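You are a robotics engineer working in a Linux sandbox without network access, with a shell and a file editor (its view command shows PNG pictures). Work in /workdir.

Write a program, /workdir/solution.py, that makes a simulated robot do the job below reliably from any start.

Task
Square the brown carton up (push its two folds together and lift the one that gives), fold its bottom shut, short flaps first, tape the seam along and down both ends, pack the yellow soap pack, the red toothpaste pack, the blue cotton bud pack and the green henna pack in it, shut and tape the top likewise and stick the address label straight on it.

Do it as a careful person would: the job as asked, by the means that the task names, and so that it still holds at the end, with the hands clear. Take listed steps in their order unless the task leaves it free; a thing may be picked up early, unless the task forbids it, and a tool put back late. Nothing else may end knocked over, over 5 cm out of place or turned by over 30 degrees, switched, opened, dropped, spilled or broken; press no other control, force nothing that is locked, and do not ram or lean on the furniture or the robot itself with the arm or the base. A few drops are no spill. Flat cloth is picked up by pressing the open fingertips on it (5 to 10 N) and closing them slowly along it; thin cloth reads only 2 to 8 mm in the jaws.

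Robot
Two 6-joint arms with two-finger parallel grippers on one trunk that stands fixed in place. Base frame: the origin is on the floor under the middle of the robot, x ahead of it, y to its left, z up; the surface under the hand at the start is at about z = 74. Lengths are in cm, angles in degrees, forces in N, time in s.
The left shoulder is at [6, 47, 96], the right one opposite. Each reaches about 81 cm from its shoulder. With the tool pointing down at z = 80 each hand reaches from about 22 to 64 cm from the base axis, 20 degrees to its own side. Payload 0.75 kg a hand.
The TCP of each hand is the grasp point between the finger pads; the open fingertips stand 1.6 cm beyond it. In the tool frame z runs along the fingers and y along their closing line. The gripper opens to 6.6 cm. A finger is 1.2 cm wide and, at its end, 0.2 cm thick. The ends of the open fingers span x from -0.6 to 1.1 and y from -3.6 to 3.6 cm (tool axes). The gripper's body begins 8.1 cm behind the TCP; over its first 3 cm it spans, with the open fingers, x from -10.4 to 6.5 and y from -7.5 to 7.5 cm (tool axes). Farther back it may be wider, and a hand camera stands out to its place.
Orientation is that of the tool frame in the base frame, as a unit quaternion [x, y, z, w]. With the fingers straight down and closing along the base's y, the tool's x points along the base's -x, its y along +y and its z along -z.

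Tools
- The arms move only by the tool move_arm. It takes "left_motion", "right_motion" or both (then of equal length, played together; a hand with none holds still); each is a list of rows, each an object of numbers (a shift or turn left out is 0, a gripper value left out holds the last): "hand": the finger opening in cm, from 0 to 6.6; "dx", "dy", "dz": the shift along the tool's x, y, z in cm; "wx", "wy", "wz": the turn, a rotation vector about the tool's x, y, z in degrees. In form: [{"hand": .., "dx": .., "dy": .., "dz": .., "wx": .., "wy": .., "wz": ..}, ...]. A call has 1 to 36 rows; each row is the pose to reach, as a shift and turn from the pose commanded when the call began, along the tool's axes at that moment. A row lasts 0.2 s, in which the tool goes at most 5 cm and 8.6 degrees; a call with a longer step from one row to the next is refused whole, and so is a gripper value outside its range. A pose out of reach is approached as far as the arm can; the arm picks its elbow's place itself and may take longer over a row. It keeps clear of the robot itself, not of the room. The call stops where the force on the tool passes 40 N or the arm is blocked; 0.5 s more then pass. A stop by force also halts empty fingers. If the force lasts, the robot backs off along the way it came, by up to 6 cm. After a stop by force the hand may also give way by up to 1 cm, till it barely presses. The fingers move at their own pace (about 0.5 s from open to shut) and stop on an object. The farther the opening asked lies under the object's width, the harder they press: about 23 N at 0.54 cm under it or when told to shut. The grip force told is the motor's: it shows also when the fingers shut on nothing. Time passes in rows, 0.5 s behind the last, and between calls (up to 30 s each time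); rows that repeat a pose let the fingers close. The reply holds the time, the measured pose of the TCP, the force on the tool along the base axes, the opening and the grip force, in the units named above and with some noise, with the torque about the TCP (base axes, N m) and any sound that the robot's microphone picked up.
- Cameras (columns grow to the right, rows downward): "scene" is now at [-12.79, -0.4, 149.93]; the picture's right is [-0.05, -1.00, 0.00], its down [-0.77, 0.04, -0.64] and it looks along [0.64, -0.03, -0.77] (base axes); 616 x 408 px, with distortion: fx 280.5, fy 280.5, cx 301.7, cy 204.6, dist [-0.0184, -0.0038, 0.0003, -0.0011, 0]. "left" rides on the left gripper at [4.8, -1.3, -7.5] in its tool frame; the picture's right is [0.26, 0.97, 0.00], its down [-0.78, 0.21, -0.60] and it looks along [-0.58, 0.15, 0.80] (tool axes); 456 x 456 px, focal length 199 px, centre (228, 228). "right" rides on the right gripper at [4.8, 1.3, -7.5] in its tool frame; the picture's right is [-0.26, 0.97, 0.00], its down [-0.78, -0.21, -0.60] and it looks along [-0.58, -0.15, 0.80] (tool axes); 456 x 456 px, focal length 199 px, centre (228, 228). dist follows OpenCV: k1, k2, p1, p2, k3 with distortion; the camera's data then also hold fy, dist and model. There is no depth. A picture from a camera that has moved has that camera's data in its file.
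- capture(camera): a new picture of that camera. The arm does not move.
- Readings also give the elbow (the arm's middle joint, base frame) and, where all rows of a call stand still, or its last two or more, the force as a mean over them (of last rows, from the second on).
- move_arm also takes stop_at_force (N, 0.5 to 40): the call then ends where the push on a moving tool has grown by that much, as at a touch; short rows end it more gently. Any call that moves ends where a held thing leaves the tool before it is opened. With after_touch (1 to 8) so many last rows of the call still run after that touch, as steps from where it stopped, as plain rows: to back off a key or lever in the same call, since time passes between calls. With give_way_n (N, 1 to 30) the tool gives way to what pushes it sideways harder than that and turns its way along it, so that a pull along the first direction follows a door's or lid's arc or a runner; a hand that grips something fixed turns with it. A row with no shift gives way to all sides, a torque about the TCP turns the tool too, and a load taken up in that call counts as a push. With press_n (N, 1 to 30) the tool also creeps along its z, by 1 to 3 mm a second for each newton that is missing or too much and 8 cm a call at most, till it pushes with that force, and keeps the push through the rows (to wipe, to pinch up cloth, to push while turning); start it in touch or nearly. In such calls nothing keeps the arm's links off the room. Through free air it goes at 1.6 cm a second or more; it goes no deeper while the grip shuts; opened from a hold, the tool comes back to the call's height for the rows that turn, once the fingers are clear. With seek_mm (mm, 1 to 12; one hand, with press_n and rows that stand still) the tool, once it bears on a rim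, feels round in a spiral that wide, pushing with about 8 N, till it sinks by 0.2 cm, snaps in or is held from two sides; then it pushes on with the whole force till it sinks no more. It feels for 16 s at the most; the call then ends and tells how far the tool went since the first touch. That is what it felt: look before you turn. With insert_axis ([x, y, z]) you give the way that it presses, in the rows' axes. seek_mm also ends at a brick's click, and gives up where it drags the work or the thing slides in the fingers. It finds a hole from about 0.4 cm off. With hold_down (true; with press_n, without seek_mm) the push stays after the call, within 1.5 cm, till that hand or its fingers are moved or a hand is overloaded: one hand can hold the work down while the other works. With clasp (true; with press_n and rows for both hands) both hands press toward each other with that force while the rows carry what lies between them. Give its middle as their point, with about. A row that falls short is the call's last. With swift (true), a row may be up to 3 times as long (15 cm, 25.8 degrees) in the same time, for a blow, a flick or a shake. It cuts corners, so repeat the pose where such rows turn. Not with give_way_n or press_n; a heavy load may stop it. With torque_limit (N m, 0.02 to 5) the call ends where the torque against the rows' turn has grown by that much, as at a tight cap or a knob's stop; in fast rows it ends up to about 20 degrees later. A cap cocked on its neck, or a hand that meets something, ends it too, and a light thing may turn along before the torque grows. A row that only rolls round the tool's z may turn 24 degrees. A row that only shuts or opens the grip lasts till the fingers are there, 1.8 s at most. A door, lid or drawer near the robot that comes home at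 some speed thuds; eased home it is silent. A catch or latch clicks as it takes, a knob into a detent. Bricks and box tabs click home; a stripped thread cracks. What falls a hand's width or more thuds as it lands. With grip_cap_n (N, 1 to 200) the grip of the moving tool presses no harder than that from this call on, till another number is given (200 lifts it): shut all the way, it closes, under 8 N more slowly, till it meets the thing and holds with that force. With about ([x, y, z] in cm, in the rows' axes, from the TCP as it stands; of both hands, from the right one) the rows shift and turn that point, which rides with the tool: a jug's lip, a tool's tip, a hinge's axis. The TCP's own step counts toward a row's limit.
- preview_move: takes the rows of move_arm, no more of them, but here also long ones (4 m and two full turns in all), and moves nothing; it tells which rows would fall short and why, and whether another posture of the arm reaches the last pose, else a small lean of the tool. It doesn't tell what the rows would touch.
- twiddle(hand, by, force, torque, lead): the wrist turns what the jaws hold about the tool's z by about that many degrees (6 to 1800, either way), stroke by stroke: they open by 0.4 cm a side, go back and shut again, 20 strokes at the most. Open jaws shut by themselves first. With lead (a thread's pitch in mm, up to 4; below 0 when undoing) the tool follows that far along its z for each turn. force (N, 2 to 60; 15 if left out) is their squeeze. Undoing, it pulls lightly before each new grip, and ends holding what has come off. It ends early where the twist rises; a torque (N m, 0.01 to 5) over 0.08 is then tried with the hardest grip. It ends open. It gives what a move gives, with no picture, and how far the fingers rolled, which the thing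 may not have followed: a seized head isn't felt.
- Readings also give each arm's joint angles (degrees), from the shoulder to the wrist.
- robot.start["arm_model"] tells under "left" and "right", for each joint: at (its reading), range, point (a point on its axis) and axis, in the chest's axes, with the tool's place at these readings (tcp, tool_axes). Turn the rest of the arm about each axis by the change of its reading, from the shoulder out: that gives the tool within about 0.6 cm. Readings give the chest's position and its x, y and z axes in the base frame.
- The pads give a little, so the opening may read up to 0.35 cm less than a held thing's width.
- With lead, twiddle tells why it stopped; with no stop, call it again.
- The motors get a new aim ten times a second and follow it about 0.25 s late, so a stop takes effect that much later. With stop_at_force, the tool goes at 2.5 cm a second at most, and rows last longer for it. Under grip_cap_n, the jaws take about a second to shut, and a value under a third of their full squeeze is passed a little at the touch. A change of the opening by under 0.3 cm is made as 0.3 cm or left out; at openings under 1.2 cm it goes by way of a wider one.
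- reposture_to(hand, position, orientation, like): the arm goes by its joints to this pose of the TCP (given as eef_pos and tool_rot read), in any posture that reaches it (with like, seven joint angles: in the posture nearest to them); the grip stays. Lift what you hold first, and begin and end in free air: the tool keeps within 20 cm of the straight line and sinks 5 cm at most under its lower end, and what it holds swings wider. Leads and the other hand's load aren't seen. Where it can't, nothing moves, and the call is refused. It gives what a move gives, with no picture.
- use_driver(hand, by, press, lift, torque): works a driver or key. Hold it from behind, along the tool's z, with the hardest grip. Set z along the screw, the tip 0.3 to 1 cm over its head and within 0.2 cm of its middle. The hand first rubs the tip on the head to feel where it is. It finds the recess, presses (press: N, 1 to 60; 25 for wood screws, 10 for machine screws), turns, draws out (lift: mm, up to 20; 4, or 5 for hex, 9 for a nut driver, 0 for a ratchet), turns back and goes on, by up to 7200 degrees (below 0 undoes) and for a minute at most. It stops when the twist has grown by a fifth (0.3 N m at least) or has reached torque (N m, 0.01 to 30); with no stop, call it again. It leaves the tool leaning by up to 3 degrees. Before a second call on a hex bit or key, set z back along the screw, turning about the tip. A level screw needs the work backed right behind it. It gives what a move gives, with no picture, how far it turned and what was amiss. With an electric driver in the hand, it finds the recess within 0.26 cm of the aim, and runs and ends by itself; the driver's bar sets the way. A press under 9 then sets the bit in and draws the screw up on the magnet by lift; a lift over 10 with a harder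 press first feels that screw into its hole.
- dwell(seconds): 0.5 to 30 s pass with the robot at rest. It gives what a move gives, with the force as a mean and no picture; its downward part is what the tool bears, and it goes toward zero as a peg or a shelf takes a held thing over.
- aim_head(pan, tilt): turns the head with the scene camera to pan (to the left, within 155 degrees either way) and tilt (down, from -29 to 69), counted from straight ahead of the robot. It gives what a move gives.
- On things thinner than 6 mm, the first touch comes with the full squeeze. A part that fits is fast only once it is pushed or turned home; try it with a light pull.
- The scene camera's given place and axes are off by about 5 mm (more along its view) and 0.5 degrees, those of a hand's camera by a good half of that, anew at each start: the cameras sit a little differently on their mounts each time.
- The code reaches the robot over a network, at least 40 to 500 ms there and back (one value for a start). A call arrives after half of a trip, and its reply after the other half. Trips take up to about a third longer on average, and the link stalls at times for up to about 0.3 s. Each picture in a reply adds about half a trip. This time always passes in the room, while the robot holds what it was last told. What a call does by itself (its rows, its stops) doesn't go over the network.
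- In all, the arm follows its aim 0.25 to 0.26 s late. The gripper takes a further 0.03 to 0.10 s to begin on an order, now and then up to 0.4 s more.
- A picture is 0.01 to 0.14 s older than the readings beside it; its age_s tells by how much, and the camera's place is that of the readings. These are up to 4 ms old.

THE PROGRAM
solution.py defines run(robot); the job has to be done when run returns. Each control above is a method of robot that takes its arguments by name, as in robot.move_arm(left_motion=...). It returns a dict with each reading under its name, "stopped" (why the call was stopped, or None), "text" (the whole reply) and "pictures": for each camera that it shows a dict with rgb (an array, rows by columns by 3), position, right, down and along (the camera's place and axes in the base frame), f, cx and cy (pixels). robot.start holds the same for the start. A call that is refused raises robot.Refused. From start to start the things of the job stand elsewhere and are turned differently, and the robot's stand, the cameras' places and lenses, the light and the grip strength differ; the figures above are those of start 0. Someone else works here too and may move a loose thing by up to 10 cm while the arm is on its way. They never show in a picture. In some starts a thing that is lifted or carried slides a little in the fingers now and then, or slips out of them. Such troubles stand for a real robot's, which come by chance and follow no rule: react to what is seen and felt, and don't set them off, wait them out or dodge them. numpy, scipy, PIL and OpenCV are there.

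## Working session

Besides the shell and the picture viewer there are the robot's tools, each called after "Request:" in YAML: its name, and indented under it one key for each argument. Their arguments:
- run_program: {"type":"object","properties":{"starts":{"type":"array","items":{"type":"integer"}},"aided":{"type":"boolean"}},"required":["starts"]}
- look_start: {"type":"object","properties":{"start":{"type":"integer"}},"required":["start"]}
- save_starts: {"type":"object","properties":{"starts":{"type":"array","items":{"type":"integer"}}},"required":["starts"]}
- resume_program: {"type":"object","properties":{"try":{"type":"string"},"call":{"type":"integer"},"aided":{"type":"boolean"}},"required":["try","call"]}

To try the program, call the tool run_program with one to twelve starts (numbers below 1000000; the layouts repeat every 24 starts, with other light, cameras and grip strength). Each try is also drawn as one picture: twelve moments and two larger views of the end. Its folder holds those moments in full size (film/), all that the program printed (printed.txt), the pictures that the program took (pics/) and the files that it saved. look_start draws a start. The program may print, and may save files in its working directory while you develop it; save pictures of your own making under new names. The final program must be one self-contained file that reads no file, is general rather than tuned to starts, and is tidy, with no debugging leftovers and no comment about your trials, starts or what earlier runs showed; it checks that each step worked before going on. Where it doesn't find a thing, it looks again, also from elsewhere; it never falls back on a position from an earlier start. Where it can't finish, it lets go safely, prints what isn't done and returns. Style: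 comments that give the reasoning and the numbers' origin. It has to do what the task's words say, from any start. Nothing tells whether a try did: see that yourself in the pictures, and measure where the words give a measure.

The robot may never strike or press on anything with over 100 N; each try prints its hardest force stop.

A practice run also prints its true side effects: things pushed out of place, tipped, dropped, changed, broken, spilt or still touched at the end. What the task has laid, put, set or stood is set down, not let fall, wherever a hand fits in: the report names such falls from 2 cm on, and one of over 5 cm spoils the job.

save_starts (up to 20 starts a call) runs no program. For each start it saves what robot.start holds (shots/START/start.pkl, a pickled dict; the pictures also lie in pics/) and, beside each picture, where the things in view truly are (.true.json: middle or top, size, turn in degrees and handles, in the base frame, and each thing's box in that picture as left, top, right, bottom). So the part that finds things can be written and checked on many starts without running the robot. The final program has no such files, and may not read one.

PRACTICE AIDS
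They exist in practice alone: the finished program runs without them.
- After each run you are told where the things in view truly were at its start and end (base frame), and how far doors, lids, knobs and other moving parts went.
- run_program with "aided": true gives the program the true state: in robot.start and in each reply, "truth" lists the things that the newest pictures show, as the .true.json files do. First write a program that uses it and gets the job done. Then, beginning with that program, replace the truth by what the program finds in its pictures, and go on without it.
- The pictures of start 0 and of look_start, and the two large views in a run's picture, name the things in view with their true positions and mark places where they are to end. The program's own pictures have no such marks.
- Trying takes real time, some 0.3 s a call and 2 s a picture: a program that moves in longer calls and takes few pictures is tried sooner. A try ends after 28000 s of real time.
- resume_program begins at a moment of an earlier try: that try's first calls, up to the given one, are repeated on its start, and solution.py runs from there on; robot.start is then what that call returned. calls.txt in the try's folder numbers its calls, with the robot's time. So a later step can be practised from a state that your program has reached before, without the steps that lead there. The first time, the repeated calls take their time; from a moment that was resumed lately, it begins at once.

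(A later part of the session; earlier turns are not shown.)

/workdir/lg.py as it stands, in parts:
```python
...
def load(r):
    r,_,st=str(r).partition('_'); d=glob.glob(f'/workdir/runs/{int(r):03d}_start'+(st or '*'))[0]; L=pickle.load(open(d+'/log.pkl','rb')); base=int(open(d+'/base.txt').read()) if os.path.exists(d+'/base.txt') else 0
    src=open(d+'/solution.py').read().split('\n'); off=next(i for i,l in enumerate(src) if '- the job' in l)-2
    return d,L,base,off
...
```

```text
truly, parts that move: brown carton back bottom flap turns from 90 (shut) to 0 (open) degrees: 0 at the start, 0 to 91.5 on the way, 90 at the end; brown carton left wall turns from 90 (shut) to 0 (open) degrees: 2 at the start, 2 to 135 on the way, 89.2 at the end; brown carton front bottom flap turns from 90 (shut) to 0 (open) degrees: 0 at the start, 0 to 91.3 on the way, 90 at the end; brown carton left bottom flap turns from 90 (shut) to 0 (open) degrees: 0 at the start, 0 to 172 on the way, 101.1 at the end; brown carton back wall turns from 90 (shut) to 0 (open) degrees: 178 at the start, 45 to 178 on the way, 90.8 at the end; brown carton left top flap turns from 90 (shut) to 0 (open) degrees: 0 at the start, 0 to 172 on the way, 104.3 at the end; brown carton front top flap turns from 90 (shut) to 0 (open) degrees: 0 at the start, -97.7 to 91.4 on the way, 90.3 at the end; brown carton back top flap turns from 90 (shut) to 0 (open) degrees: 0 at the start, -102.9 to 90.7 on the way, 90.2 at the end
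#0@0 cal 0.86    blue cott off [ 1.2  1.8 -0. ] 11
#1@44 #2@94 #3@109 #4@123 tail ############. 1 #5@180 #6@196    blue cott off [ 1.   1.5 -0. ] 8
#7@298 tail ############# 1 #8@395 label [ 0.3 -3.9 -0.4]
DONE

start 26: the program ran to its end; ended at 953 s after 430 calls; force stops 0; side effects: none; picture: runs/074_start26/film.png
truly, at the start (base frame, cm): brown carton middle [42.7, 1.5, 74.2], turned -90.0 degrees; yellow soap pack middle [35.3, 21.8, 76.4], turned 0.0 degrees; brown carton inside top [38.5, 1.5, 81.8], turned -90.0 degrees; red toothpaste pack middle [37.6, 30.8, 76.4], turned 0.0 degrees; blue cotton bud pack middle [52.8, 30.8, 76.6], turned 0.0 degrees; green henna pack middle [50.3, 21.8, 76.5], turned 0.0 degrees; address label middle [47.3, -48.0, 82.3], turned -90.0 degrees; brown carton back wall middle [42.7, -13.5, 75.1], turned to 178.0 degrees (shut 90.0, open 0.0); brown carton back bottom flap middle [34.1, -13.5, 75.1], turned to 0.0 degrees (shut 90.0, open 0.0); brown carton back top flap middle [51.4, -13.5, 75.1], turned to 0.0 degrees (shut 90.0, open 0.0); brown carton front bottom flap middle [34.1, 1.5, 74.2], turned to 0.0 degrees (shut 90.0, open 0.0); red tape gun middle [43.7, -34.2, 77.7], turned 0.0 degrees; beige parts board middle [43.8, 25.8, 74.4], turned -90.0 degrees; brown carton left wall middle [42.7, 5.0, 74.8], turned to 2.0 degrees (shut 90.0, open 0.0); brown carton left bottom flap middle [34.5, 5.0, 74.8], turned to 0.0 degrees (shut 90.0, open 0.0); brown carton front top flap middle [51.4, 1.5, 74.2], turned to 0.0 degrees (shut 90.0, open 0.0)
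truly, at the end (base frame, cm): brown carton middle [42.4, -16.2, 79.0], turned -180.0 degrees; yellow soap pack middle [41.0, -5.5, 76.2], turned -7.0 degrees; red toothpaste pack middle [40.0, -12.1, 76.3], turned -1.0 degrees; blue cotton bud pack middle [41.0, -4.3, 79.6], turned -12.0 degrees; green henna pack middle [40.2, -11.8, 79.6], turned -1.0 degrees; address label middle [42.7, -11.7, 84.0], turned -89.0 degrees; red tape gun middle [44.6, -34.1, 77.7], turned 1.0 degrees; label feeder middle [49.9, -48.0, 78.5], turned -90.0 degrees; black parts board middle [43.8, -41.0, 74.4], turned -90.0 degrees; brown carton front top flap middle [42.4, -12.4, 83.8], turned to 90.3 degrees (shut 90.0, open 0.0); brown carton right top flap middle [34.9, -8.5, 83.4], turned to 90.0 degrees (shut 90.0, open 0.0); beige parts board middle [43.8, 25.8, 74.4], turned -90.0 degrees; brown carton left top flap middle [49.7, -8.5, 82.7], turned to 100.5 degrees (shut 90.0, open 0.0); brown carton front bottom flap middle [42.4, -12.4, 74.2], turned to 90.0 degrees (shut 90.0, open 0.0); yellow t-shirt middle [66.9, 46.2, 77.4], its own corners (two of the hem, then the upper outer ends) [[62.9, 44.1, 74.5], [66.6, 43.9, 74.6], [73.2, 38.3, 74.5], [66.7, 52.3, 77.9]], the middle of its top edge [71.5, 48.5, 74.6], 19% lying open; brown carton back top flap middle [42.2, -4.7, 83.8], turned to 90.1 degrees (shut 90.0, open 0.0)
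truly, parts that move: brown carton back wall turns from 90 (shut) to 0 (open) degrees: 178 at the start, 45 to 178 on the way, 90.9 at the end; brown carton back bottom flap turns from 90 (shut) to 0 (open) degrees: 0 at the start, 0 to 91.4 on the way, 90 at the end; brown carton back top flap turns from 90 (shut) to 0 (open) degrees: 0 at the start, -104.9 to 90.9 on the way, 90.1 at the end; brown carton front bottom flap turns from 90 (shut) to 0 (open) degrees: 0 at the start, 0 to 91.1 on the way, 90 at the end; brown carton left wall turns from 90 (shut) to 0 (open) degrees: 2 at the start, 2 to 135 on the way, 89.1 at the end; brown carton left bottom flap turns from 90 (shut) to 0 (open) degrees: 0 at the start, 0 to 171.5 on the way, 89.7 at the end; brown carton front top flap turns from 90 (shut) to 0 (open) degrees: 0 at the start, -99.5 to 91.5 on the way, 90.3 at the end; brown carton left top flap turns from 90 (shut) to 0 (open) degrees: 0 at the start, 0 to 168.1 on the way, 100.5 at the end
#0@0 cal 0.89 #1@44 #2@95 #3@110 #4@122 tail ############. 1 #5@180 #6@196 #7@296 tail ############# 1 #8@391 label [ 0.3 -3.7 -0.1]
DONE

start 27: the program ran to its end; ended at 1235 s after 542 calls; force stops 2, the hardest at 44 N; side effects: none; picture: runs/074_start27/film.png
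truly, at the start (base frame, cm): brown carton middle [43.7, 5.0, 74.2], turned -81.0 degrees; yellow soap pack middle [43.1, 26.2, 76.4], turned 0.0 degrees; brown carton inside top [39.6, 4.3, 81.8], turned -81.0 degrees; red toothpaste pack middle [45.4, 35.1, 76.4], turned 0.0 degrees; blue cotton bud pack middle [60.6, 35.1, 76.6], turned 0.0 degrees; green henna pack middle [58.1, 26.1, 76.5], turned 0.0 degrees; address label middle [55.0, -48.0, 82.3], turned -93.0 degrees; brown carton back bottom flap middle [37.6, -11.2, 75.1], turned to 0.0 degrees (shut 90.0, open 0.0); brown carton front bottom flap middle [35.2, 3.6, 74.2], turned to 0.0 degrees (shut 90.0, open 0.0); brown carton back wall middle [46.1, -9.8, 75.1], turned to 178.0 degrees (shut 90.0, open 0.0); brown carton left bottom flap middle [35.0, 7.2, 74.8], turned to 0.0 degrees (shut 90.0, open 0.0); brown carton left wall middle [43.1, 8.5, 74.8], turned to 2.0 degrees (shut 90.0, open 0.0); beige parts board middle [51.6, 30.1, 74.4], turned -90.0 degrees; brown carton back top flap middle [54.6, -8.4, 75.1], turned to 0.0 degrees (shut 90.0, open 0.0); brown carton front top flap middle [52.2, 6.4, 74.2], turned to 0.0 degrees (shut 90.0, open 0.0); brown carton left top flap middle [51.3, 9.8, 74.8], turned to 0.0 degrees (shut 90.0, open 0.0)
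truly, at the end (base frame, cm): brown carton middle [42.1, -16.1, 79.0], turned 178.0 degrees; yellow soap pack middle [39.4, -4.9, 76.3], turned -9.0 degrees; brown carton inside top [42.4, -8.5, 74.8], turned 178.0 degrees; red toothpaste pack middle [40.1, -12.0, 76.3], turned -3.0 degrees; blue cotton bud pack middle [43.0, -4.1, 79.4], turned -4.0 degrees; green henna pack middle [39.3, -11.9, 79.6], turned -2.0 degrees; address label middle [42.5, -12.5, 84.0], turned -91.0 degrees; red tape gun middle [52.7, -34.0, 77.7], turned -2.0 degrees; black parts board middle [51.8, -40.8, 74.4], turned -93.0 degrees; label feeder middle [57.6, -48.1, 78.5], turned -93.0 degrees; brown carton front top flap middle [42.2, -12.3, 83.8], turned to 90.3 degrees (shut 90.0, open 0.0); beige parts board middle [51.6, 30.1, 74.4], turned -90.0 degrees; brown carton right top flap middle [35.1, -8.3, 83.4], turned to 90.0 degrees (shut 90.0, open 0.0); brown carton left top flap middle [50.0, -8.7, 82.5], turned to 103.9 degrees (shut 90.0, open 0.0); brown carton front bottom flap middle [42.2, -12.3, 74.2], turned to 90.0 degrees (shut 90.0, open 0.0); brown carton back top flap middle [42.7, -4.6, 83.8], turned to 90.2 degrees (shut 90.0, open 0.0)
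truly, parts that move: brown carton back bottom flap turns from 90 (shut) to 0 (open) degrees: 0 at the start, 0 to 91.1 on the way, 90 at the end; brown carton front bottom flap turns from 90 (shut) to 0 (open) degrees: 0 at the start, 0 to 91 on the way, 90 at the end; brown carton back wall turns from 90 (shut) to 0 (open) degrees: 178 at the start, 45 to 178 on the way, 89.1 at the end; brown carton left bottom flap turns from 90 (shut) to 0 (open) degrees: 0 at the start, 0 to 168.6 on the way, 89.7 at the end; brown carton left wall turns from 90 (shut) to 0 (open) degrees: 2 at the start, 2 to 135 on the way, 90.9 at the end; brown carton back top flap turns from 90 (shut) to 0 (open) degrees: 0 at the start, -106.2 to 90.5 on the way, 90.2 at the end; brown carton front top flap turns from 90 (shut) to 0 (open) degrees: 0 at the start, -98.2 to 91 on the way, 90.3 at the end; brown carton left top flap turns from 90 (shut) to 0 (open) degrees: 0 at the start, 0 to 172 on the way, 103.9 at the end
#0@0 cal 0.85 #1@44 #2@97    bot 37.8,-5.0 y-92 c91 f0/0/0/0 TRUE bot 37.8,-5.1 y-96 c94 f0/-0/0/0 t0
#3@112 #4@124 tail ############. 1 #5@182 #6@198 #7@302 folding the long flaps: stopped in row 22 (left hand): the force on the tool passed its limit at 40 N (the readings are from after the stop); the commanded pose is now the measured one
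   upr 36.2,-6.4 y-41 c84 f62/58/-14/-9 TRUE upr 36.1,-6.8 y-40 c89 f62/59/-14/-10 t0
folding the long flaps: stopped in row 20 (right hand): the force on the tool passed its limit at 44 N (the readings are from after the stop); the commanded pose is now the measured one
tail ############# 1 #8@503 label [ 0.  -4.1  0.6]
DONE

start 30: the program ran to its end; ended at 1014 s after 469 calls; force stops 0; side effects: none; picture: runs/074_start30/film.png
truly, at the start (base frame, cm): brown carton middle [42.7, 2.2, 74.2], turned -83.0 degrees; yellow soap pack middle [35.3, 21.8, 76.4], turned 0.0 degrees; brown carton inside top [38.5, 1.6, 81.8], turned -83.0 degrees; red toothpaste pack middle [37.6, 30.8, 76.4], turned 0.0 degrees; blue cotton bud pack middle [52.8, 30.8, 76.6], turned 0.0 degrees; green henna pack middle [50.3, 21.8, 76.5], turned 0.0 degrees; address label middle [46.1, -46.7, 82.3], turned -90.0 degrees; beige parts board middle [43.8, 25.8, 74.4], turned -90.0 degrees; brown carton back bottom flap middle [36.0, -13.8, 75.1], turned to 0.0 degrees (shut 90.0, open 0.0); brown carton back wall middle [44.6, -12.7, 75.1], turned to 178.0 degrees (shut 90.0, open 0.0); brown carton front bottom flap middle [34.1, 1.1, 74.2], turned to 0.0 degrees (shut 90.0, open 0.0); brown carton left bottom flap middle [34.1, 4.6, 74.8], turned to 0.0 degrees (shut 90.0, open 0.0); brown carton left wall middle [42.2, 5.6, 74.8], turned to 2.0 degrees (shut 90.0, open 0.0); brown carton back top flap middle [53.2, -11.6, 75.1], turned to 0.0 degrees (shut 90.0, open 0.0); yellow t-shirt middle [66.9, 46.2, 77.4], its own corners (two of the hem, then the upper outer ends) [[62.9, 44.0, 74.5], [66.6, 43.8, 74.6], [73.2, 38.3, 74.5], [66.7, 52.3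, 77.8]], the middle of its top edge [71.5, 48.5, 74.6], 19% lying open; white wash tub middle [66.8, 45.0, 78.0], turned -90.0 degrees
truly, at the end (base frame, cm): brown carton middle [42.2, -15.2, 79.0], turned 178.0 degrees; yellow soap pack middle [41.6, -4.0, 76.2], turned -7.0 degrees; red toothpaste pack middle [39.8, -10.9, 76.3], turned -3.0 degrees; blue cotton bud pack middle [40.6, -3.8, 79.6], turned -9.0 degrees; green henna pack middle [39.4, -10.9, 79.6], turned -3.0 degrees; address label middle [42.7, -11.0, 84.0], turned -92.0 degrees; red tape gun middle [43.7, -32.5, 77.7], turned 0.0 degrees; label feeder middle [48.7, -46.7, 78.5], turned -90.0 degrees; black parts board middle [42.6, -39.7, 74.4], turned -90.0 degrees; brown carton front top flap middle [42.3, -11.4, 83.8], turned to 90.3 degrees (shut 90.0, open 0.0); brown carton right top flap middle [35.0, -7.3, 83.4], turned to 90.0 degrees (shut 90.0, open 0.0); brown carton left top flap middle [49.8, -7.8, 82.8], turned to 98.8 degrees (shut 90.0, open 0.0); beige parts board middle [43.8, 25.8, 74.4], turned -90.0 degrees; brown carton front bottom flap middle [42.3, -11.4, 74.2], turned to 90.0 degrees (shut 90.0, open 0.0); yellow t-shirt middle [66.9, 46.2, 77.4], its own corners (two of the hem, then the upper outer ends) [[62.9, 44.0, 74.5], [66.6, 43.8, 74.6], [73.2, 38.3, 74.5], [66.7, 52.3, 77.8]], the middle of its top edge [71.5, 48.5, 74.6], 19% lying open; brown carton back top flap middle [42.4, -3.7, 83.8], turned to 90.2 degrees (shut 90.0, open 0.0)
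truly, parts that move: brown carton back bottom flap turns from 90 (shut) to 0 (open) degrees: 0 at the start, 0 to 91.3 on the way, 90 at the end; brown carton back wall turns from 90 (shut) to 0 (open) degrees: 178 at the start, 45 to 178 on the way, 90.5 at the end; brown carton front bottom flap turns from 90 (shut) to 0 (open) degrees: 0 at the start, 0 to 91.1 on the way, 90 at the end; brown carton left bottom flap turns from 90 (shut) to 0 (open) degrees: 0 at the start, 0 to 168.5 on the way, 89.7 at the end; brown carton left wall turns from 90 (shut) to 0 (open) degrees: 2 at the start, 2 to 135 on the way, 89.5 at the end; brown carton back top flap turns from 90 (shut) to 0 (open) degrees: 0 at the start, -103.2 to 90.5 on the way, 90.2 at the end; brown carton left top flap turns from 90 (shut) to 0 (open) degrees: 0 at the start, 0 to 172 on the way, 98.8 at the end; brown carton front top flap turns from 90 (shut) to 0 (open) degrees: 0 at the start, -98.1 to 91.3 on the way, 90.3 at the end
#0@0 cal 0.84 #1@44 #2@95 #3@110 #4@122 taping: stopped in row 3 (right hand): the held thing left the tool; the commanded pose is now the measured one
tail ############. 1 #5@201 #6@217 #7@330 tail ############# 1 #8@430 label [ 0.4 -3.8 -0.6]
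DONE

start 35: the program ran to its end; ended at 1330 s after 487 calls; force stops 1, the hardest at 40 N; side effects: none; picture: runs/074_start35/film.png
truly, at the start (base frame, cm): yellow soap pack middle [31.5, 25.5, 76.4], turned -1.0 degrees; brown carton inside top [32.8, 5.5, 81.8], turned -87.0 degrees; red toothpaste pack middle [34.0, 34.4, 76.4], turned -1.0 degrees; blue cotton bud pack middle [49.2, 34.1, 76.6], turned -1.0 degrees; green henna pack middle [46.5, 25.2, 76.5], turned -1.0 degrees; address label middle [44.4, -47.0, 82.3], turned -92.0 degrees; brown carton back wall middle [37.8, -9.3, 75.1], turned to 178.0 degrees (shut 90.0, open 0.0); brown carton back bottom flap middle [29.2, -9.7, 75.1], turned to 0.0 degrees (shut 90.0, open 0.0); brown carton back top flap middle [46.4, -8.8, 75.1], turned to 0.0 degrees (shut 90.0, open 0.0); brown carton front bottom flap middle [28.4, 5.3, 74.2], turned to 0.0 degrees (shut 90.0, open 0.0); brown carton left wall middle [36.9, 9.2, 74.8], turned to 2.0 degrees (shut 90.0, open 0.0); brown carton left bottom flap middle [28.6, 8.8, 74.8], turned to 0.0 degrees (shut 90.0, open 0.0); brown carton front top flap middle [45.7, 6.1, 74.2], turned to 0.0 degrees (shut 90.0, open 0.0); brown carton left top flap middle [45.1, 9.6, 74.8], turned to 0.0 degrees (shut 90.0, open 0.0); beige parts board middle [40.1, 29.3, 74.4], turned -91.0 degrees; red tape gun middle [41.5, -33.0, 77.7], turned -2.0 degrees
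truly, at the end (base frame, cm): brown carton middle [38.0, -15.0, 79.0], turned 167.0 degrees; yellow soap pack middle [39.1, -4.3, 76.2], turned -14.0 degrees; red toothpaste pack middle [36.4, -11.1, 76.3], turned -13.0 degrees; blue cotton bud pack middle [39.5, -7.2, 79.5], turned -12.0 degrees; green henna pack middle [36.5, -11.7, 79.6], turned -12.0 degrees; address label middle [44.4, -47.0, 82.3], turned -92.0 degrees; label feeder middle [47.0, -47.1, 78.5], turned -92.0 degrees; red tape gun middle [42.0, -32.5, 77.7], turned -2.0 degrees; black parts board middle [41.2, -39.8, 74.4], turned -92.0 degrees; beige parts board middle [40.1, 29.3, 74.4], turned -91.0 degrees; yellow t-shirt middle [61.9, 51.2, 77.4], its own corners (two of the hem, then the upper outer ends) [[57.9, 49.0, 74.5], [61.6, 48.8, 74.6], [68.2, 43.3, 74.5], [61.7, 57.3, 77.8]], the middle of its top edge [66.5, 53.5, 74.6], 19% lying open; white wash tub middle [61.8, 50.0, 78.0], turned -90.0 degrees; brown carton front top flap middle [38.1, -14.6, 87.6], turned to 6.0 degrees (shut 90.0, open 0.0); brown carton left top flap middle [46.7, -9.3, 82.7], turned to 101.5 degrees (shut 90.0, open 0.0)
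truly, parts that move: brown carton back wall turns from 90 (shut) to 0 (open) degrees: 178 at the start, 45 to 178 on the way, 92.6 at the end; brown carton back bottom flap turns from 90 (shut) to 0 (open) degrees: 0 at the start, 0 to 90.7 on the way, 90 at the end; brown carton back top flap turns from 90 (shut) to 0 (open) degrees: 0 at the start, -104.3 to 2.4 on the way, -49.8 at the end; brown carton front bottom flap turns from 90 (shut) to 0 (open) degrees: 0 at the start, 0 to 90.7 on the way, 90 at the end; brown carton left wall turns from 90 (shut) to 0 (open) degrees: 2 at the start, 2 to 135 on the way, 87.4 at the end; brown carton left bottom flap turns from 90 (shut) to 0 (open) degrees: 0 at the start, 0 to 172 on the way, 89.7 at the end; brown carton front top flap turns from 90 (shut) to 0 (open) degrees: 0 at the start, -98.4 to 41.9 on the way, 6 at the end; brown carton left top flap turns from 90 (shut) to 0 (open) degrees: 0 at the start, 0 to 172 on the way, 101.5 at the end
2.]
   upr 37.3,-3.6 y-110 c96 f11/16/6/21 TRUE upr 39.5,-7.4 y-193 c93 f102/16/6/21 t0
moving the carton: the left hand can't reach [46. -6. 82.]
   upr 37.4,-3.7 y-110 c97 f12/16/6/21 TRUE upr 39.6,-7.6 y-192 c90 f102/16/6/21 t0
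moving the carton: the left hand can't reach [46. -6. 82.]
   upr 37.4,-3.7 y-110 c97 f11/17/8/21 TRUE upr 39.5,-7.4 y-193 c93 f102/17/6/21 t0
folding the long flaps: moving the carton did not work
   upr 37.4,-3.6 y-109 c95 f11/17/7/21 TRUE upr 39.6,-7.6 y-192 c90 f102/17/6/21 t0
taping: folding the long flaps did not work
   upr 37.3,-3.7 y-109 c96 f12/17/5/21 TRUE upr 39.6,-7.6 y-192 c90 f102/17/6/21 t0
moving the carton: the left hand can't reach [46. -6. 82.]
   upr 37.3,-3.7 y-110 c96 f12/17/6/21 TRUE upr 39.6,-7.6 y-192 c90 f102/17/6/21 t0
moving the carton: the left hand can't reach [46. -6. 82.]
   upr 37.3,-3.7 y-110 c97 f12/17/6/21 TRUE upr 39.5,-7.4 y-193 c93 f102/17/6/21 t0
moving the carton: the left hand can't reach [46. -6. 82.]
   upr 37.4,-3.6 y-111 c96 f12/16/7/24 TRUE upr 39.6,-7.6 y-192 c90 f102/16/6/24 t0
folding the long flaps: moving the carton did not work
   upr 37.3,-3.6 y-110 c96 f12/16/6/21 TRUE upr 39.5,-7.4 y-193 c93 f102/16/6/21 t0
moving the carton: the left hand can't reach [46. -6. 82.]
   upr 37.3,-3.6 y-110 c96 f12/16/6/21 TRUE upr 39.5,-7.4 y-193 c93 f102/16/6/21 t0
moving the carton: the left hand can't reach [46. -6. 82.]
   upr 37.2,-3.7 y-109 c96 f11/17/6/21 TRUE upr 39.6,-7.6 y-192 c90 f102/17/6/21 t0
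moving the carton: the left hand can't reach [46. -6. 82.]
   upr 37.5,-3.7 y-112 c98 f11/17/9/21 TRUE upr 39.6,-7.6 y-192 c90 f102/17/6/21 t0
folding the long flaps: moving the carton did not work
   upr 37.3,-3.7 y-109 c96 f11/17/6/20 TRUE upr 39.6,-7.6 y-192 c90 f102/17/6/20 t0
moving the carton: the left hand can't reach [46. -6. 82.]
   upr 37.3,-3.7 y-109 c96 f11/17/6/21 TRUE upr 39.5,-7.4 y-193 c93 f102/17/6/21 t0
moving the carton: the left hand can't reach [46. -6. 82.]
   upr 37.3,-3.7 y-110 c96 f11/17/6/20 TRUE upr 39.6,-7.6 y-192 c90 f102/17/6/20 t0
moving the carton: the left hand can't reach [46. -6. 82.]
   upr 37.3,-3.7 y-109 c96 f11/17/6/20 TRUE upr 39.6,-7.6 y-192 c90 f102/17/6/20 t0
folding the long flaps: moving the carton did not work
   upr 37.3,-3.7 y-110 c96 f12/15/5/21 TRUE upr 39.5,-7.4 y-193 c93 f102/15/6/21 t0
taping: folding the long flaps did not work
   upr 37.3,-3.7 y-110 c96 f12/16/5/21 TRUE upr 39.6,-7.6 y-192 c90 f102/16/6/21 t0
FAILED taping did not work

start 39: the program ran to its end; ended at 1002 s after 476 calls; force stops 0; side effects: none; picture: runs/074_start39/film.png
truly, at the start (base frame, cm): yellow soap pack middle [35.3, 21.8, 76.4], turned 0.0 degrees; brown carton inside top [37.3, 1.6, 81.8], turned -99.0 degrees; red toothpaste pack middle [37.6, 30.8, 76.4], turned 0.0 degrees; blue cotton bud pack middle [52.8, 30.8, 76.6], turned 0.0 degrees; green henna pack middle [50.3, 21.8, 76.5], turned 0.0 degrees; address label middle [47.2, -48.6, 82.3], turned -95.0 degrees; brown carton back bottom flap middle [30.6, -12.5, 75.1], turned to 0.0 degrees (shut 90.0, open 0.0); brown carton back wall middle [39.2, -13.8, 75.1], turned to 178.0 degrees (shut 90.0, open 0.0); brown carton back top flap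 middle [47.7, -15.1, 75.1], turned to 0.0 degrees (shut 90.0, open 0.0); brown carton front bottom flap middle [32.9, 2.3, 74.2], turned to 0.0 degrees (shut 90.0, open 0.0); brown carton left bottom flap middle [33.8, 5.7, 74.8], turned to 0.0 degrees (shut 90.0, open 0.0); beige parts board middle [43.8, 25.8, 74.4], turned -90.0 degrees; brown carton left wall middle [41.9, 4.5, 74.8], turned to 2.0 degrees (shut 90.0, open 0.0); brown carton front top flap middle [50.0, -0.3, 74.2], turned to 0.0 degrees (shut 90.0, open 0.0); brown carton left top flap middle [50.1, 3.3, 74.8], turned to 0.0 degrees (shut 90.0, open 0.0); red tape gun middle [44.8, -34.5, 77.7], turned -5.0 degrees
truly, at the end (base frame, cm): brown carton middle [34.4, -19.3, 79.0], turned 148.0 degrees; yellow soap pack middle [39.0, -9.4, 76.2], turned -39.0 degrees; red toothpaste pack middle [34.2, -14.4, 76.3], turned -34.0 degrees; blue cotton bud pack middle [39.5, -8.0, 79.6], turned -39.0 degrees; green henna pack middle [34.5, -14.3, 79.6], turned -33.0 degrees; address label middle [47.2, -48.6, 82.3], turned -95.0 degrees; label feeder middle [49.8, -48.8, 78.5], turned -95.0 degrees; red tape gun middle [44.2, -34.9, 77.7], turned -6.0 degrees; black parts board middle [44.3, -41.3, 74.4], turned -95.0 degrees; beige parts board middle [43.8, 25.8, 74.4], turned -90.0 degrees; brown carton front top flap middle [36.4, -16.1, 83.8], turned to 90.3 degrees (shut 90.0, open 0.0); brown carton left top flap middle [44.7, -16.8, 82.5], turned to 104.0 degrees (shut 90.0, open 0.0); yellow t-shirt middle [66.9, 46.3, 77.4], its own corners (two of the hem, then the upper outer ends) [[62.9, 44.1, 74.5], [66.6, 43.9, 74.6], [73.2, 38.3, 74.5], [66.8, 52.4, 77.9]], the middle of its top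 edge [71.5, 48.6, 74.6], 19% lying open; brown carton left wall middle [47.9, -18.7, 79.0], turned to 89.2 degrees (shut 90.0, open 0.0); white wash tub middle [66.8, 45.1, 78.0], turned -90.0 degrees; brown carton back top flap middle [40.4, -9.4, 83.8], turned to 90.3 degrees (shut 90.0, open 0.0)
truly, parts that move: brown carton back bottom flap turns from 90 (shut) to 0 (open) degrees: 0 at the start, 0 to 91.3 on the way, 90 at the end; brown carton back wall turns from 90 (shut) to 0 (open) degrees: 178 at the start, 45 to 178 on the way, 90.8 at the end; brown carton back top flap turns from 90 (shut) to 0 (open) degrees: 0 at the start, -103.5 to 90.7 on the way, 90.3 at the end; brown carton front bottom flap turns from 90 (shut) to 0 (open) degrees: 0 at the start, 0 to 91 on the way, 90.1 at the end; brown carton left bottom flap turns from 90 (shut) to 0 (open) degrees: 0 at the start, 0 to 170.4 on the way, 89.7 at the end; brown carton left wall turns from 90 (shut) to 0 (open) degrees: 2 at the start, 2 to 135 on the way, 89.2 at the end; brown carton front top flap turns from 90 (shut) to 0 (open) degrees: 0 at the start, -98.2 to 91.4 on the way, 90.3 at the end; brown carton left top flap turns from 90 (shut) to 0 (open) degrees: 0 at the start, 0 to 172 on the way, 104 at the end
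#0@0 cal 0.83 #1@44 #2@94 #3@109 #4@121 tail ###########.. 1 #5@179 #6@195 #7@307 tail ###.......... 0 tail ###.......... 0 taping: stopped in row 3 (right hand): the held thing left the tool; the commanded pose is now the measured one
tail ###.......... 0 FAILED taping did not work

start 28: the program ran to its end; ended at 962 s after 437 calls; force stops 0; side effects: none; picture: runs/074_start28/film.png
truly, at the start (base frame, cm): brown carton middle [47.1, 5.1, 74.2], turned -102.0 degrees; yellow soap pack middle [41.5, 26.0, 76.4], turned -2.0 degrees; brown carton inside top [43.0, 6.0, 81.8], turned -102.0 degrees; red toothpaste pack middle [44.0, 35.0, 76.4], turned -2.0 degrees; blue cotton bud pack middle [59.2, 34.6, 76.6], turned -2.0 degrees; green henna pack middle [56.5, 25.6, 76.5], turned -2.0 degrees; address label middle [56.2, -45.8, 82.3], turned -82.0 degrees; brown carton back bottom flap middle [35.6, -7.8, 75.1], turned to 0.0 degrees (shut 90.0, open 0.0); brown carton back wall middle [44.1, -9.6, 75.1], turned to 178.0 degrees (shut 90.0, open 0.0); beige parts board middle [50.1, 29.8, 74.4], turned -92.0 degrees; brown carton front bottom flap middle [38.7, 6.9, 74.2], turned to 0.0 degrees (shut 90.0, open 0.0); brown carton left bottom flap middle [39.7, 10.2, 74.8], turned to 0.0 degrees (shut 90.0, open 0.0); brown carton left wall middle [47.8, 8.6, 74.8], turned to 2.0 degrees (shut 90.0, open 0.0); brown carton back top flap middle [52.6, -11.3, 75.1], turned to 0.0 degrees (shut 90.0, open 0.0); brown carton front top flap middle [55.6, 3.4, 74.2], turned to 0.0 degrees (shut 90.0, open 0.0); brown carton left top flap middle [55.9, 6.9, 74.8], turned to 0.0 degrees (shut 90.0, open 0.0)
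truly, at the end (base frame, cm): brown carton middle [42.2, -15.5, 79.0], turned 179.0 degrees; yellow soap pack middle [41.3, -4.6, 76.2], turned -7.0 degrees; red toothpaste pack middle [40.0, -11.2, 76.3], turned -3.0 degrees; blue cotton bud pack middle [40.8, -4.3, 79.6], turned -8.0 degrees; green henna pack middle [40.0, -11.2, 79.6], turned -3.0 degrees; address label middle [43.2, -10.9, 84.0], turned -91.0 degrees; red tape gun middle [51.1, -32.3, 77.7], turned 8.0 degrees; black parts board middle [51.7, -39.3, 74.4], turned -82.0 degrees; label feeder middle [58.8, -45.4, 78.5], turned -82.0 degrees; brown carton front top flap middle [42.3, -11.7, 83.8], turned to 90.3 degrees (shut 90.0, open 0.0); beige parts board middle [50.1, 29.8, 74.4], turned -92.0 degrees; brown carton right top flap middle [34.9, -7.6, 83.4], turned to 90.0 degrees (shut 90.0, open 0.0); brown carton left top flap middle [49.7, -8.1, 82.6], turned to 102.6 degrees (shut 90.0, open 0.0); brown carton front bottom flap middle [42.3, -11.7, 74.2], turned to 90.0 degrees (shut 90.0, open 0.0); brown carton back top flap middle [42.2, -4.0, 83.8], turned to 90.1 degrees (shut 90.0, open 0.0); brown carton left wall middle [53.4, -8.1, 79.0], turned to 89.1 degrees (shut 90.0, open 0.0)
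truly, parts that move: brown carton back bottom flap turns from 90 (shut) to 0 (open) degrees: 0 at the start, 0 to 91.4 on the way, 90 at the end; brown carton back wall turns from 90 (shut) to 0 (open) degrees: 178 at the start, 45 to 178 on the way, 90.9 at the end; brown carton front bottom flap turns from 90 (shut) to 0 (open) degrees: 0 at the start, 0 to 91.1 on the way, 90 at the end; brown carton left bottom flap turns from 90 (shut) to 0 (open) degrees: 0 at the start, 0 to 172 on the way, 89.7 at the end; brown carton left wall turns from 90 (shut) to 0 (open) degrees: 2 at the start, 2 to 135 on the way, 89.1 at the end; brown carton back top flap turns from 90 (shut) to 0 (open) degrees: 0 at the start, -103.6 to 90.9 on the way, 90.1 at the end; brown carton front top flap turns from 90 (shut) to 0 (open) degrees: 0 at the start, -99.3 to 91.4 on the way, 90.3 at the end; brown carton left top flap turns from 90 (shut) to 0 (open) degrees: 0 at the start, 0 to 170.4 on the way, 102.6 at the end
#0@0 cal 0.85 #1@44 #2@93 #3@108 #4@121 tail ############. 1 #5@182 #6@198 #7@298 tail ############# 1 #8@398 label [ 1.  -3.6 -1.4]
DONE

start 40: the program ran to its end; ended at 1000 s after 432 calls; force stops 0; side effects: none; picture: runs/074_start40/film.png
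truly, at the start (base frame, cm): yellow soap pack middle [49.5, 27.4, 76.4], turned 86.0 degrees; brown carton inside top [44.6, 4.8, 81.8], turned -100.0 degrees; red toothpaste pack middle [40.7, 30.4, 76.4], turned 86.0 degrees; blue cotton bud pack middle [41.8, 45.5, 76.6], turned 86.0 degrees; green henna pack middle [50.6, 42.4, 76.5], turned 86.0 degrees; address label middle [57.4, -49.4, 82.3], turned -93.0 degrees; brown carton back bottom flap middle [37.8, -9.2, 75.1], turned to 0.0 degrees (shut 90.0, open 0.0); brown carton back wall middle [46.3, -10.6, 75.1], turned to 178.0 degrees (shut 90.0, open 0.0); beige parts board middle [46.1, 36.2, 74.4], turned -4.0 degrees; brown carton front bottom flap middle [40.3, 5.6, 74.2], turned to 0.0 degrees (shut 90.0, open 0.0); brown carton left bottom flap middle [41.2, 9.0, 74.8], turned to 0.0 degrees (shut 90.0, open 0.0); brown carton left wall middle [49.4, 7.6, 74.8], turned to 2.0 degrees (shut 90.0, open 0.0); brown carton back top flap middle [54.8, -12.1, 75.1], turned to 0.0 degrees (shut 90.0, open 0.0); brown carton front top flap middle [57.3, 2.7, 74.2], turned to 0.0 degrees (shut 90.0, open 0.0); brown carton left top flap middle [57.5, 6.2, 74.8], turned to 0.0 degrees (shut 90.0, open 0.0); red tape gun middle [54.4, -35.5, 77.7], turned -3.0 degrees
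truly, at the end (base frame, cm): brown carton middle [43.2, -15.1, 79.0], turned -179.0 degrees; yellow soap pack middle [40.6, -4.1, 76.2], turned 178.0 degrees; red toothpaste pack middle [40.2, -11.3, 76.3], turned -178.0 degrees; blue cotton bud pack middle [41.2, -3.0, 79.6], turned 177.0 degrees; green henna pack middle [40.5, -11.1, 79.6], turned -180.0 degrees; address label middle [43.7, -11.4, 84.0], turned -89.0 degrees; red tape gun middle [55.0, -35.4, 77.7], turned -2.0 degrees; black parts board middle [54.2, -42.3, 74.4], turned -93.0 degrees; label feeder middle [60.0, -49.5, 78.5], turned -93.0 degrees; beige parts board middle [46.1, 36.2, 74.4], turned -4.0 degrees; brown carton front top flap middle [43.2, -11.3, 83.8], turned to 90.3 degrees (shut 90.0, open 0.0); brown carton right top flap middle [35.4, -7.5, 83.4], turned to 90.0 degrees (shut 90.0, open 0.0); brown carton left top flap middle [50.3, -7.4, 82.5], turned to 104.2 degrees (shut 90.0, open 0.0); brown carton front bottom flap middle [43.2, -11.3, 74.2], turned to 90.0 degrees (shut 90.0, open 0.0); brown carton back top flap middle [42.5, -3.6, 83.8], turned to 90.1 degrees (shut 90.0, open 0.0); brown carton right wall middle [31.6, -7.7, 79.0], turned to 87.9 degrees (shut 90.0, open 0.0)
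truly, parts that move: brown carton back bottom flap turns from 90 (shut) to 0 (open) degrees: 0 at the start, 0 to 90.8 on the way, 90 at the end; brown carton back wall turns from 90 (shut) to 0 (open) degrees: 178 at the start, 45 to 178 on the way, 92.1 at the end; brown carton front bottom flap turns from 90 (shut) to 0 (open) degrees: 0 at the start, 0 to 90.8 on the way, 90 at the end; brown carton left bottom flap turns from 90 (shut) to 0 (open) degrees: 0 at the start, 0 to 172 on the way, 89.7 at the end; brown carton left wall turns from 90 (shut) to 0 (open) degrees: 2 at the start, 2 to 135 on the way, 87.9 at the end; brown carton back top flap turns from 90 (shut) to 0 (open) degrees: 0 at the start, -103.7 to 90.5 on the way, 90.1 at the end; brown carton front top flap turns from 90 (shut) to 0 (open) degrees: 0 at the start, -98.2 to 90.9 on the way, 90.3 at the end; brown carton left top flap turns from 90 (shut) to 0 (open) degrees: 0 at the start, -0.4 to 172 on the way, 104.2 at the end
#0@0 cal 0.86 #1@44 #2@94 #3@109 #4@125 tail ###########.. 1 #5@183 #6@199 #7@299 tail ############# 1 #8@396 label [ 0.8 -4.  -0.3]
DONE

start 31: the program ran to its end; ended at 1132 s after 452 calls; force stops 0; side effects: none; picture: runs/074_start31/film.png
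truly, at the start (base frame, cm): brown carton middle [41.3, 0.5, 74.2], turned -74.0 degrees; yellow soap pack middle [35.3, 21.8, 76.4], turned 0.0 degrees; brown carton inside top [37.2, -0.7, 81.8], turned -74.0 degrees; red toothpaste pack middle [37.6, 30.8, 76.4], turned 0.0 degrees; blue cotton bud pack middle [52.8, 30.8, 76.6], turned 0.0 degrees; green henna pack middle [50.3, 21.8, 76.5], turned 0.0 degrees; address label middle [48.2, -48.1, 82.3], turned -88.0 degrees; beige parts board middle [43.8, 25.8, 74.4], turned -90.0 degrees; brown carton front bottom flap middle [33.0, -1.9, 74.2], turned to 0.0 degrees (shut 90.0, open 0.0); brown carton left bottom flap middle [32.4, 1.6, 74.8], turned to 0.0 degrees (shut 90.0, open 0.0); brown carton back bottom flap middle [37.1, -16.3, 75.1], turned to 0.0 degrees (shut 90.0, open 0.0); brown carton left top flap middle [48.2, 6.1, 74.8], turned to 0.0 degrees (shut 90.0, open 0.0); brown carton left wall middle [40.3, 3.9, 74.8], turned to 2.0 degrees (shut 90.0, open 0.0); brown carton back wall middle [45.4, -13.9, 75.1], turned to 178.0 degrees (shut 90.0, open 0.0); brown carton front top flap middle [49.6, 2.9, 74.2], turned to 0.0 degrees (shut 90.0, open 0.0); brown carton back top flap middle [53.7, -11.5, 75.1], turned to 0.0 degrees (shut 90.0, open 0.0)
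truly, at the end (base frame, cm): brown carton middle [42.3, -15.6, 79.0], turned 179.0 degrees; yellow soap pack middle [40.8, -4.2, 76.2], turned -4.0 degrees; red toothpaste pack middle [40.4, -11.3, 76.3], turned -1.0 degrees; blue cotton bud pack middle [41.4, -4.1, 79.6], turned -5.0 degrees; green henna pack middle [40.6, -11.2, 79.6], turned -2.0 degrees; address label middle [43.7, -11.8, 84.0], turned -91.0 degrees; red tape gun middle [45.1, -34.2, 77.7], turned 3.0 degrees; label feeder middle [50.8, -48.0, 78.5], turned -88.0 degrees; black parts board middle [44.4, -41.3, 74.4], turned -88.0 degrees; brown carton front top flap middle [42.4, -11.8, 83.8], turned to 90.3 degrees (shut 90.0, open 0.0); beige parts board middle [43.8, 25.8, 74.4], turned -90.0 degrees; brown carton right top flap middle [34.9, -7.7, 83.4], turned to 90.0 degrees (shut 90.0, open 0.0); brown carton left top flap middle [49.7, -8.0, 82.5], turned to 104.6 degrees (shut 90.0, open 0.0); yellow t-shirt middle [66.9, 46.2, 77.4], its own corners (two of the hem, then the upper outer ends) [[62.9, 44.0, 74.5], [66.6, 43.8, 74.6], [73.2, 38.3, 74.5], [66.7, 52.3, 77.8]], the middle of its top edge [71.5, 48.5, 74.6], 19% lying open; brown carton front bottom flap middle [42.4, -11.8, 74.2], turned to 90.0 degrees (shut 90.0, open 0.0); white wash tub middle [66.8, 45.0, 78.0], turned -90.0 degrees
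truly, parts that move: brown carton front bottom flap turns from 90 (shut) to 0 (open) degrees: 0 at the start, 0 to 91 on the way, 90 at the end; brown carton left bottom flap turns from 90 (shut) to 0 (open) degrees: 0 at the start, 0 to 172 on the way, 89.7 at the end; brown carton back bottom flap turns from 90 (shut) to 0 (open) degrees: 0 at the start, 0 to 91.2 on the way, 90 at the end; brown carton left top flap turns from 90 (shut) to 0 (open) degrees: 0 at the start, 0 to 172 on the way, 104.6 at the end; brown carton left wall turns from 90 (shut) to 0 (open) degrees: 2 at the start, 2 to 135 on the way, 88.7 at the end; brown carton back wall turns from 90 (shut) to 0 (open) degrees: 178 at the start, 45 to 178 on the way, 91.3 at the end; brown carton front top flap turns from 90 (shut) to 0 (open) degrees: 0 at the start, -100.9 to 91.5 on the way, 90.3 at the end; brown carton back top flap turns from 90 (shut) to 0 (open) degrees: 0 at the start, -107 to 90.7 on the way, 90.1 at the end
#0@0 cal 0.79 #1@44 #2@93 #3@108 #4@121 tail ############. 1 #5@180 #6@196 #7@300 tail #########.... 1 #8@413    upr 42.1,-7.5 y0 c92 f91/60/89/91 TRUE upr 42.3,-7.9 y-0 c90 f90/105/89/90 t0
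label [ 1.4 -4.2 -0.7]
DONE

start 32: the program ran to its end; ended at 1102 s after 511 calls; force stops 0; side effects: none; picture: runs/074_start32/film.png
truly, at the start (base frame, cm): brown carton middle [46.0, 2.0, 74.2], turned -93.0 degrees; yellow soap pack middle [35.3, 21.8, 76.4], turned 0.0 degrees; brown carton inside top [41.8, 2.2, 81.8], turned -93.0 degrees; red toothpaste pack middle [37.6, 30.8, 76.4], turned 0.0 degrees; blue cotton bud pack middle [52.8, 30.8, 76.6], turned 0.0 degrees; green henna pack middle [50.3, 21.8, 76.5], turned 0.0 degrees; address label middle [46.4, -48.4, 82.3], turned -90.0 degrees; beige parts board middle [43.8, 25.8, 74.4], turned -90.0 degrees; brown carton back bottom flap middle [36.7, -12.6, 75.1], turned to 0.0 degrees (shut 90.0, open 0.0); brown carton front bottom flap middle [37.4, 2.4, 74.2], turned to 0.0 degrees (shut 90.0, open 0.0); brown carton left bottom flap middle [37.9, 5.9, 74.8], turned to 0.0 degrees (shut 90.0, open 0.0); brown carton left wall middle [46.1, 5.5, 74.8], turned to 2.0 degrees (shut 90.0, open 0.0); brown carton back wall middle [45.3, -13.0, 75.1], turned to 178.0 degrees (shut 90.0, open 0.0); yellow t-shirt middle [66.9, 46.2, 77.4], its own corners (two of the hem, then the upper outer ends) [[62.9, 44.0, 74.5], [66.6, 43.8, 74.6], [73.2, 38.3, 74.5], [66.7, 52.3, 77.8]], the middle of its top edge [71.5, 48.5, 74.6], 19% lying open; white wash tub middle [66.8, 45.0, 78.0], turned -90.0 degrees; brown carton left top flap middle [54.4, 5.1, 74.8], turned to 0.0 degrees (shut 90.0, open 0.0)
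truly, at the end (base frame, cm): brown carton middle [34.7, -19.2, 79.0], turned 147.0 degrees; yellow soap pack middle [39.3, -9.0, 76.2], turned -37.0 degrees; red toothpaste pack middle [34.5, -14.7, 76.3], turned -32.0 degrees; blue cotton bud pack middle [39.8, -7.8, 79.6], turned -37.0 degrees; green henna pack middle [34.9, -14.3, 79.6], turned -35.0 degrees; address label middle [46.4, -48.4, 82.3], turned -90.0 degrees; label feeder middle [49.0, -48.4, 78.5], turned -90.0 degrees; red tape gun middle [44.4, -34.5, 77.7], turned 0.0 degrees; black parts board middle [42.8, -41.4, 74.4], turned -90.0 degrees; beige parts board middle [43.8, 25.8, 74.4], turned -90.0 degrees; brown carton front top flap middle [36.8, -16.0, 83.8], turned to 90.3 degrees (shut 90.0, open 0.0); brown carton left top flap middle [45.0, -16.8, 82.5], turned to 104.0 degrees (shut 90.0, open 0.0); yellow t-shirt middle [66.9, 46.2, 77.4], its own corners (two of the hem, then the upper outer ends) [[62.9, 44.0, 74.5], [66.6, 43.8, 74.6], [73.2, 38.3, 74.5], [66.7, 52.3, 77.8]], the middle of its top edge [71.5, 48.5, 74.6], 19% lying open; brown carton left wall middle [48.1, -18.7, 79.0], turned to 88.7 degrees (shut 90.0, open 0.0); white wash tub middle [66.8, 45.0, 78.0], turned -90.0 degrees; brown carton left bottom flap middle [44.9, -16.7, 74.5], turned to 89.7 degrees (shut 90.0, open 0.0)
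truly, parts that move: brown carton back bottom flap turns from 90 (shut) to 0 (open) degrees: 0 at the start, 0 to 91 on the way, 90 at the end; brown carton front bottom flap turns from 90 (shut) to 0 (open) degrees: 0 at the start, 0 to 90.9 on the way, 90 at the end; brown carton left bottom flap turns from 90 (shut) to 0 (open) degrees: 0 at the start, 0 to 172 on the way, 89.7 at the end; brown carton left wall turns from 90 (shut) to 0 (open) degrees: 2 at the start, 2 to 135 on the way, 88.7 at the end; brown carton back wall turns from 90 (shut) to 0 (open) degrees: 178 at the start, 45 to 178 on the way, 91.3 at the end; brown carton left top flap turns from 90 (shut) to 0 (open) degrees: 0 at the start, 0 to 172 on the way, 104 at the end; brown carton front top flap turns from 90 (shut) to 0 (open) degrees: 0 at the start, -97.2 to 91.5 on the way, 90.3 at the end; brown carton back top flap turns from 90 (shut) to 0 (open) degrees: 0 at the start, -101.3 to 90.7 on the way, 90.4 at the end
#0@0 cal 0.85 #1@44 #2@93 #3@108 #4@121 tail ############. 1 #5@179 #6@195 #7@313 tail #######...... 0 tail ####......... 0 tail #######...... 0 FAILED taping did not work
```

```bash
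cd /workdir && cat gl.py | head -40; python3 - <<'P'
from lg import *
import cv2
ims=[]
for r in ['74_39','74_32','74_31','74_28']:
    d,L,base,off=load(r)
    ks=[k for k,e in enumerate(L) if e['call']=='capture' and k>300 and k>0 and 'put_gun_back' in [n for n,l in L[k-1]['stack']] and e['args']['camera']=='scene']
    print(r,[k+1 for k in ks],[(k+1,e['heard']) for k,e in enumerate(L) if k>330 and e.get('heard') and any(n in('tape_near_wall','step') or (n=='lay_strip' and 'near' in str(L[k-1]['stack'])) for n,l in e['stack'][:5])])
    for k in ks[:1]:
        im=cv2.imdecode(np.frombuffer(L[k]['pic']['rgb'],np.uint8),1)[...,::-1]
        ims.append(cv2.resize(im[170:300,270:400],None,fx=3,fy=3,interpolation=cv2.INTER_CUBIC))
cv2.imwrite('v/t.png',np.hstack(ims))
P
```

```text
#!/usr/bin/env python3
"""gl.py RUN from to: true roller path in the carton's frame"""
import sys
from lg import *
G={}; exec(open('/workdir/solution.py').read(),G); globals().update({k:G[k] for k in 'true_carton true_gun Carton vec UP INVERTED azimuth math wrap'.split()})
d,L,base,off=load(sys.argv[1]); a,b=int(sys.argv[2]),int(sys.argv[3])
for k,e in enumerate(L):
    n=base+k+1
    T={t['name']:t for t in e.get('truth',[])}
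    if not a<=n<=b or 'right_eef_pos' not in e or 'red tape gun' not in T: continue
    box=true_carton(e['truth'],Carton(INVERTED,40,-10,-32)); R=Rot.from_quat(e['right_tool_rot']).as_matrix(); p=np.array(e['right_eef_pos'])
    if box is None: continue
    r,A=true_gun(T['red tape gun'],R); q=r-box.top
    nm,l=next(((n_,l) for n_,l in e['stack'] if n_ not in('g','play','go','travel','repost','park','settle','T','picture','shot','call','wait','jaws','view')),('?',0))
    print(n,l,'roller',vec(-q@box.u,q@box.n,q[2]),'pitch %.0f'%math.degrees(math.atan2(-A[2,0],A[:,0]@box.u)),'lean %.0f'%math.degrees(math.asin(A[:,0]@box.n)),'inhand',R.T@(r-p),'F',np.array(e['right_force'])@np.c_[box.u,box.n,UP],'box %.1f %.1f %.0f'%(box.x,box.y,box.yaw),e.get('heard',''))
74_39 [403, 455] [(387, 'rip, rip, snap, rip'), (389, 'snap'), (439, 'rip, rip, snap, rip'), (441, 'snap')]
74_32 [408, 459, 511] [(392, 'rip, rip, snap, rip'), (394, 'snap'), (443, 'rip, rip, snap, rip'), (445, 'snap'), (495, 'rip, rip, snap, rip'), (497, 'snap')]
74_31 [412] [(396, 'rip, rip, snap, rip'), (398, 'snap')]
74_28 [397] [(381, 'rip, rip, snap, rip'), (383, 'snap')]
```

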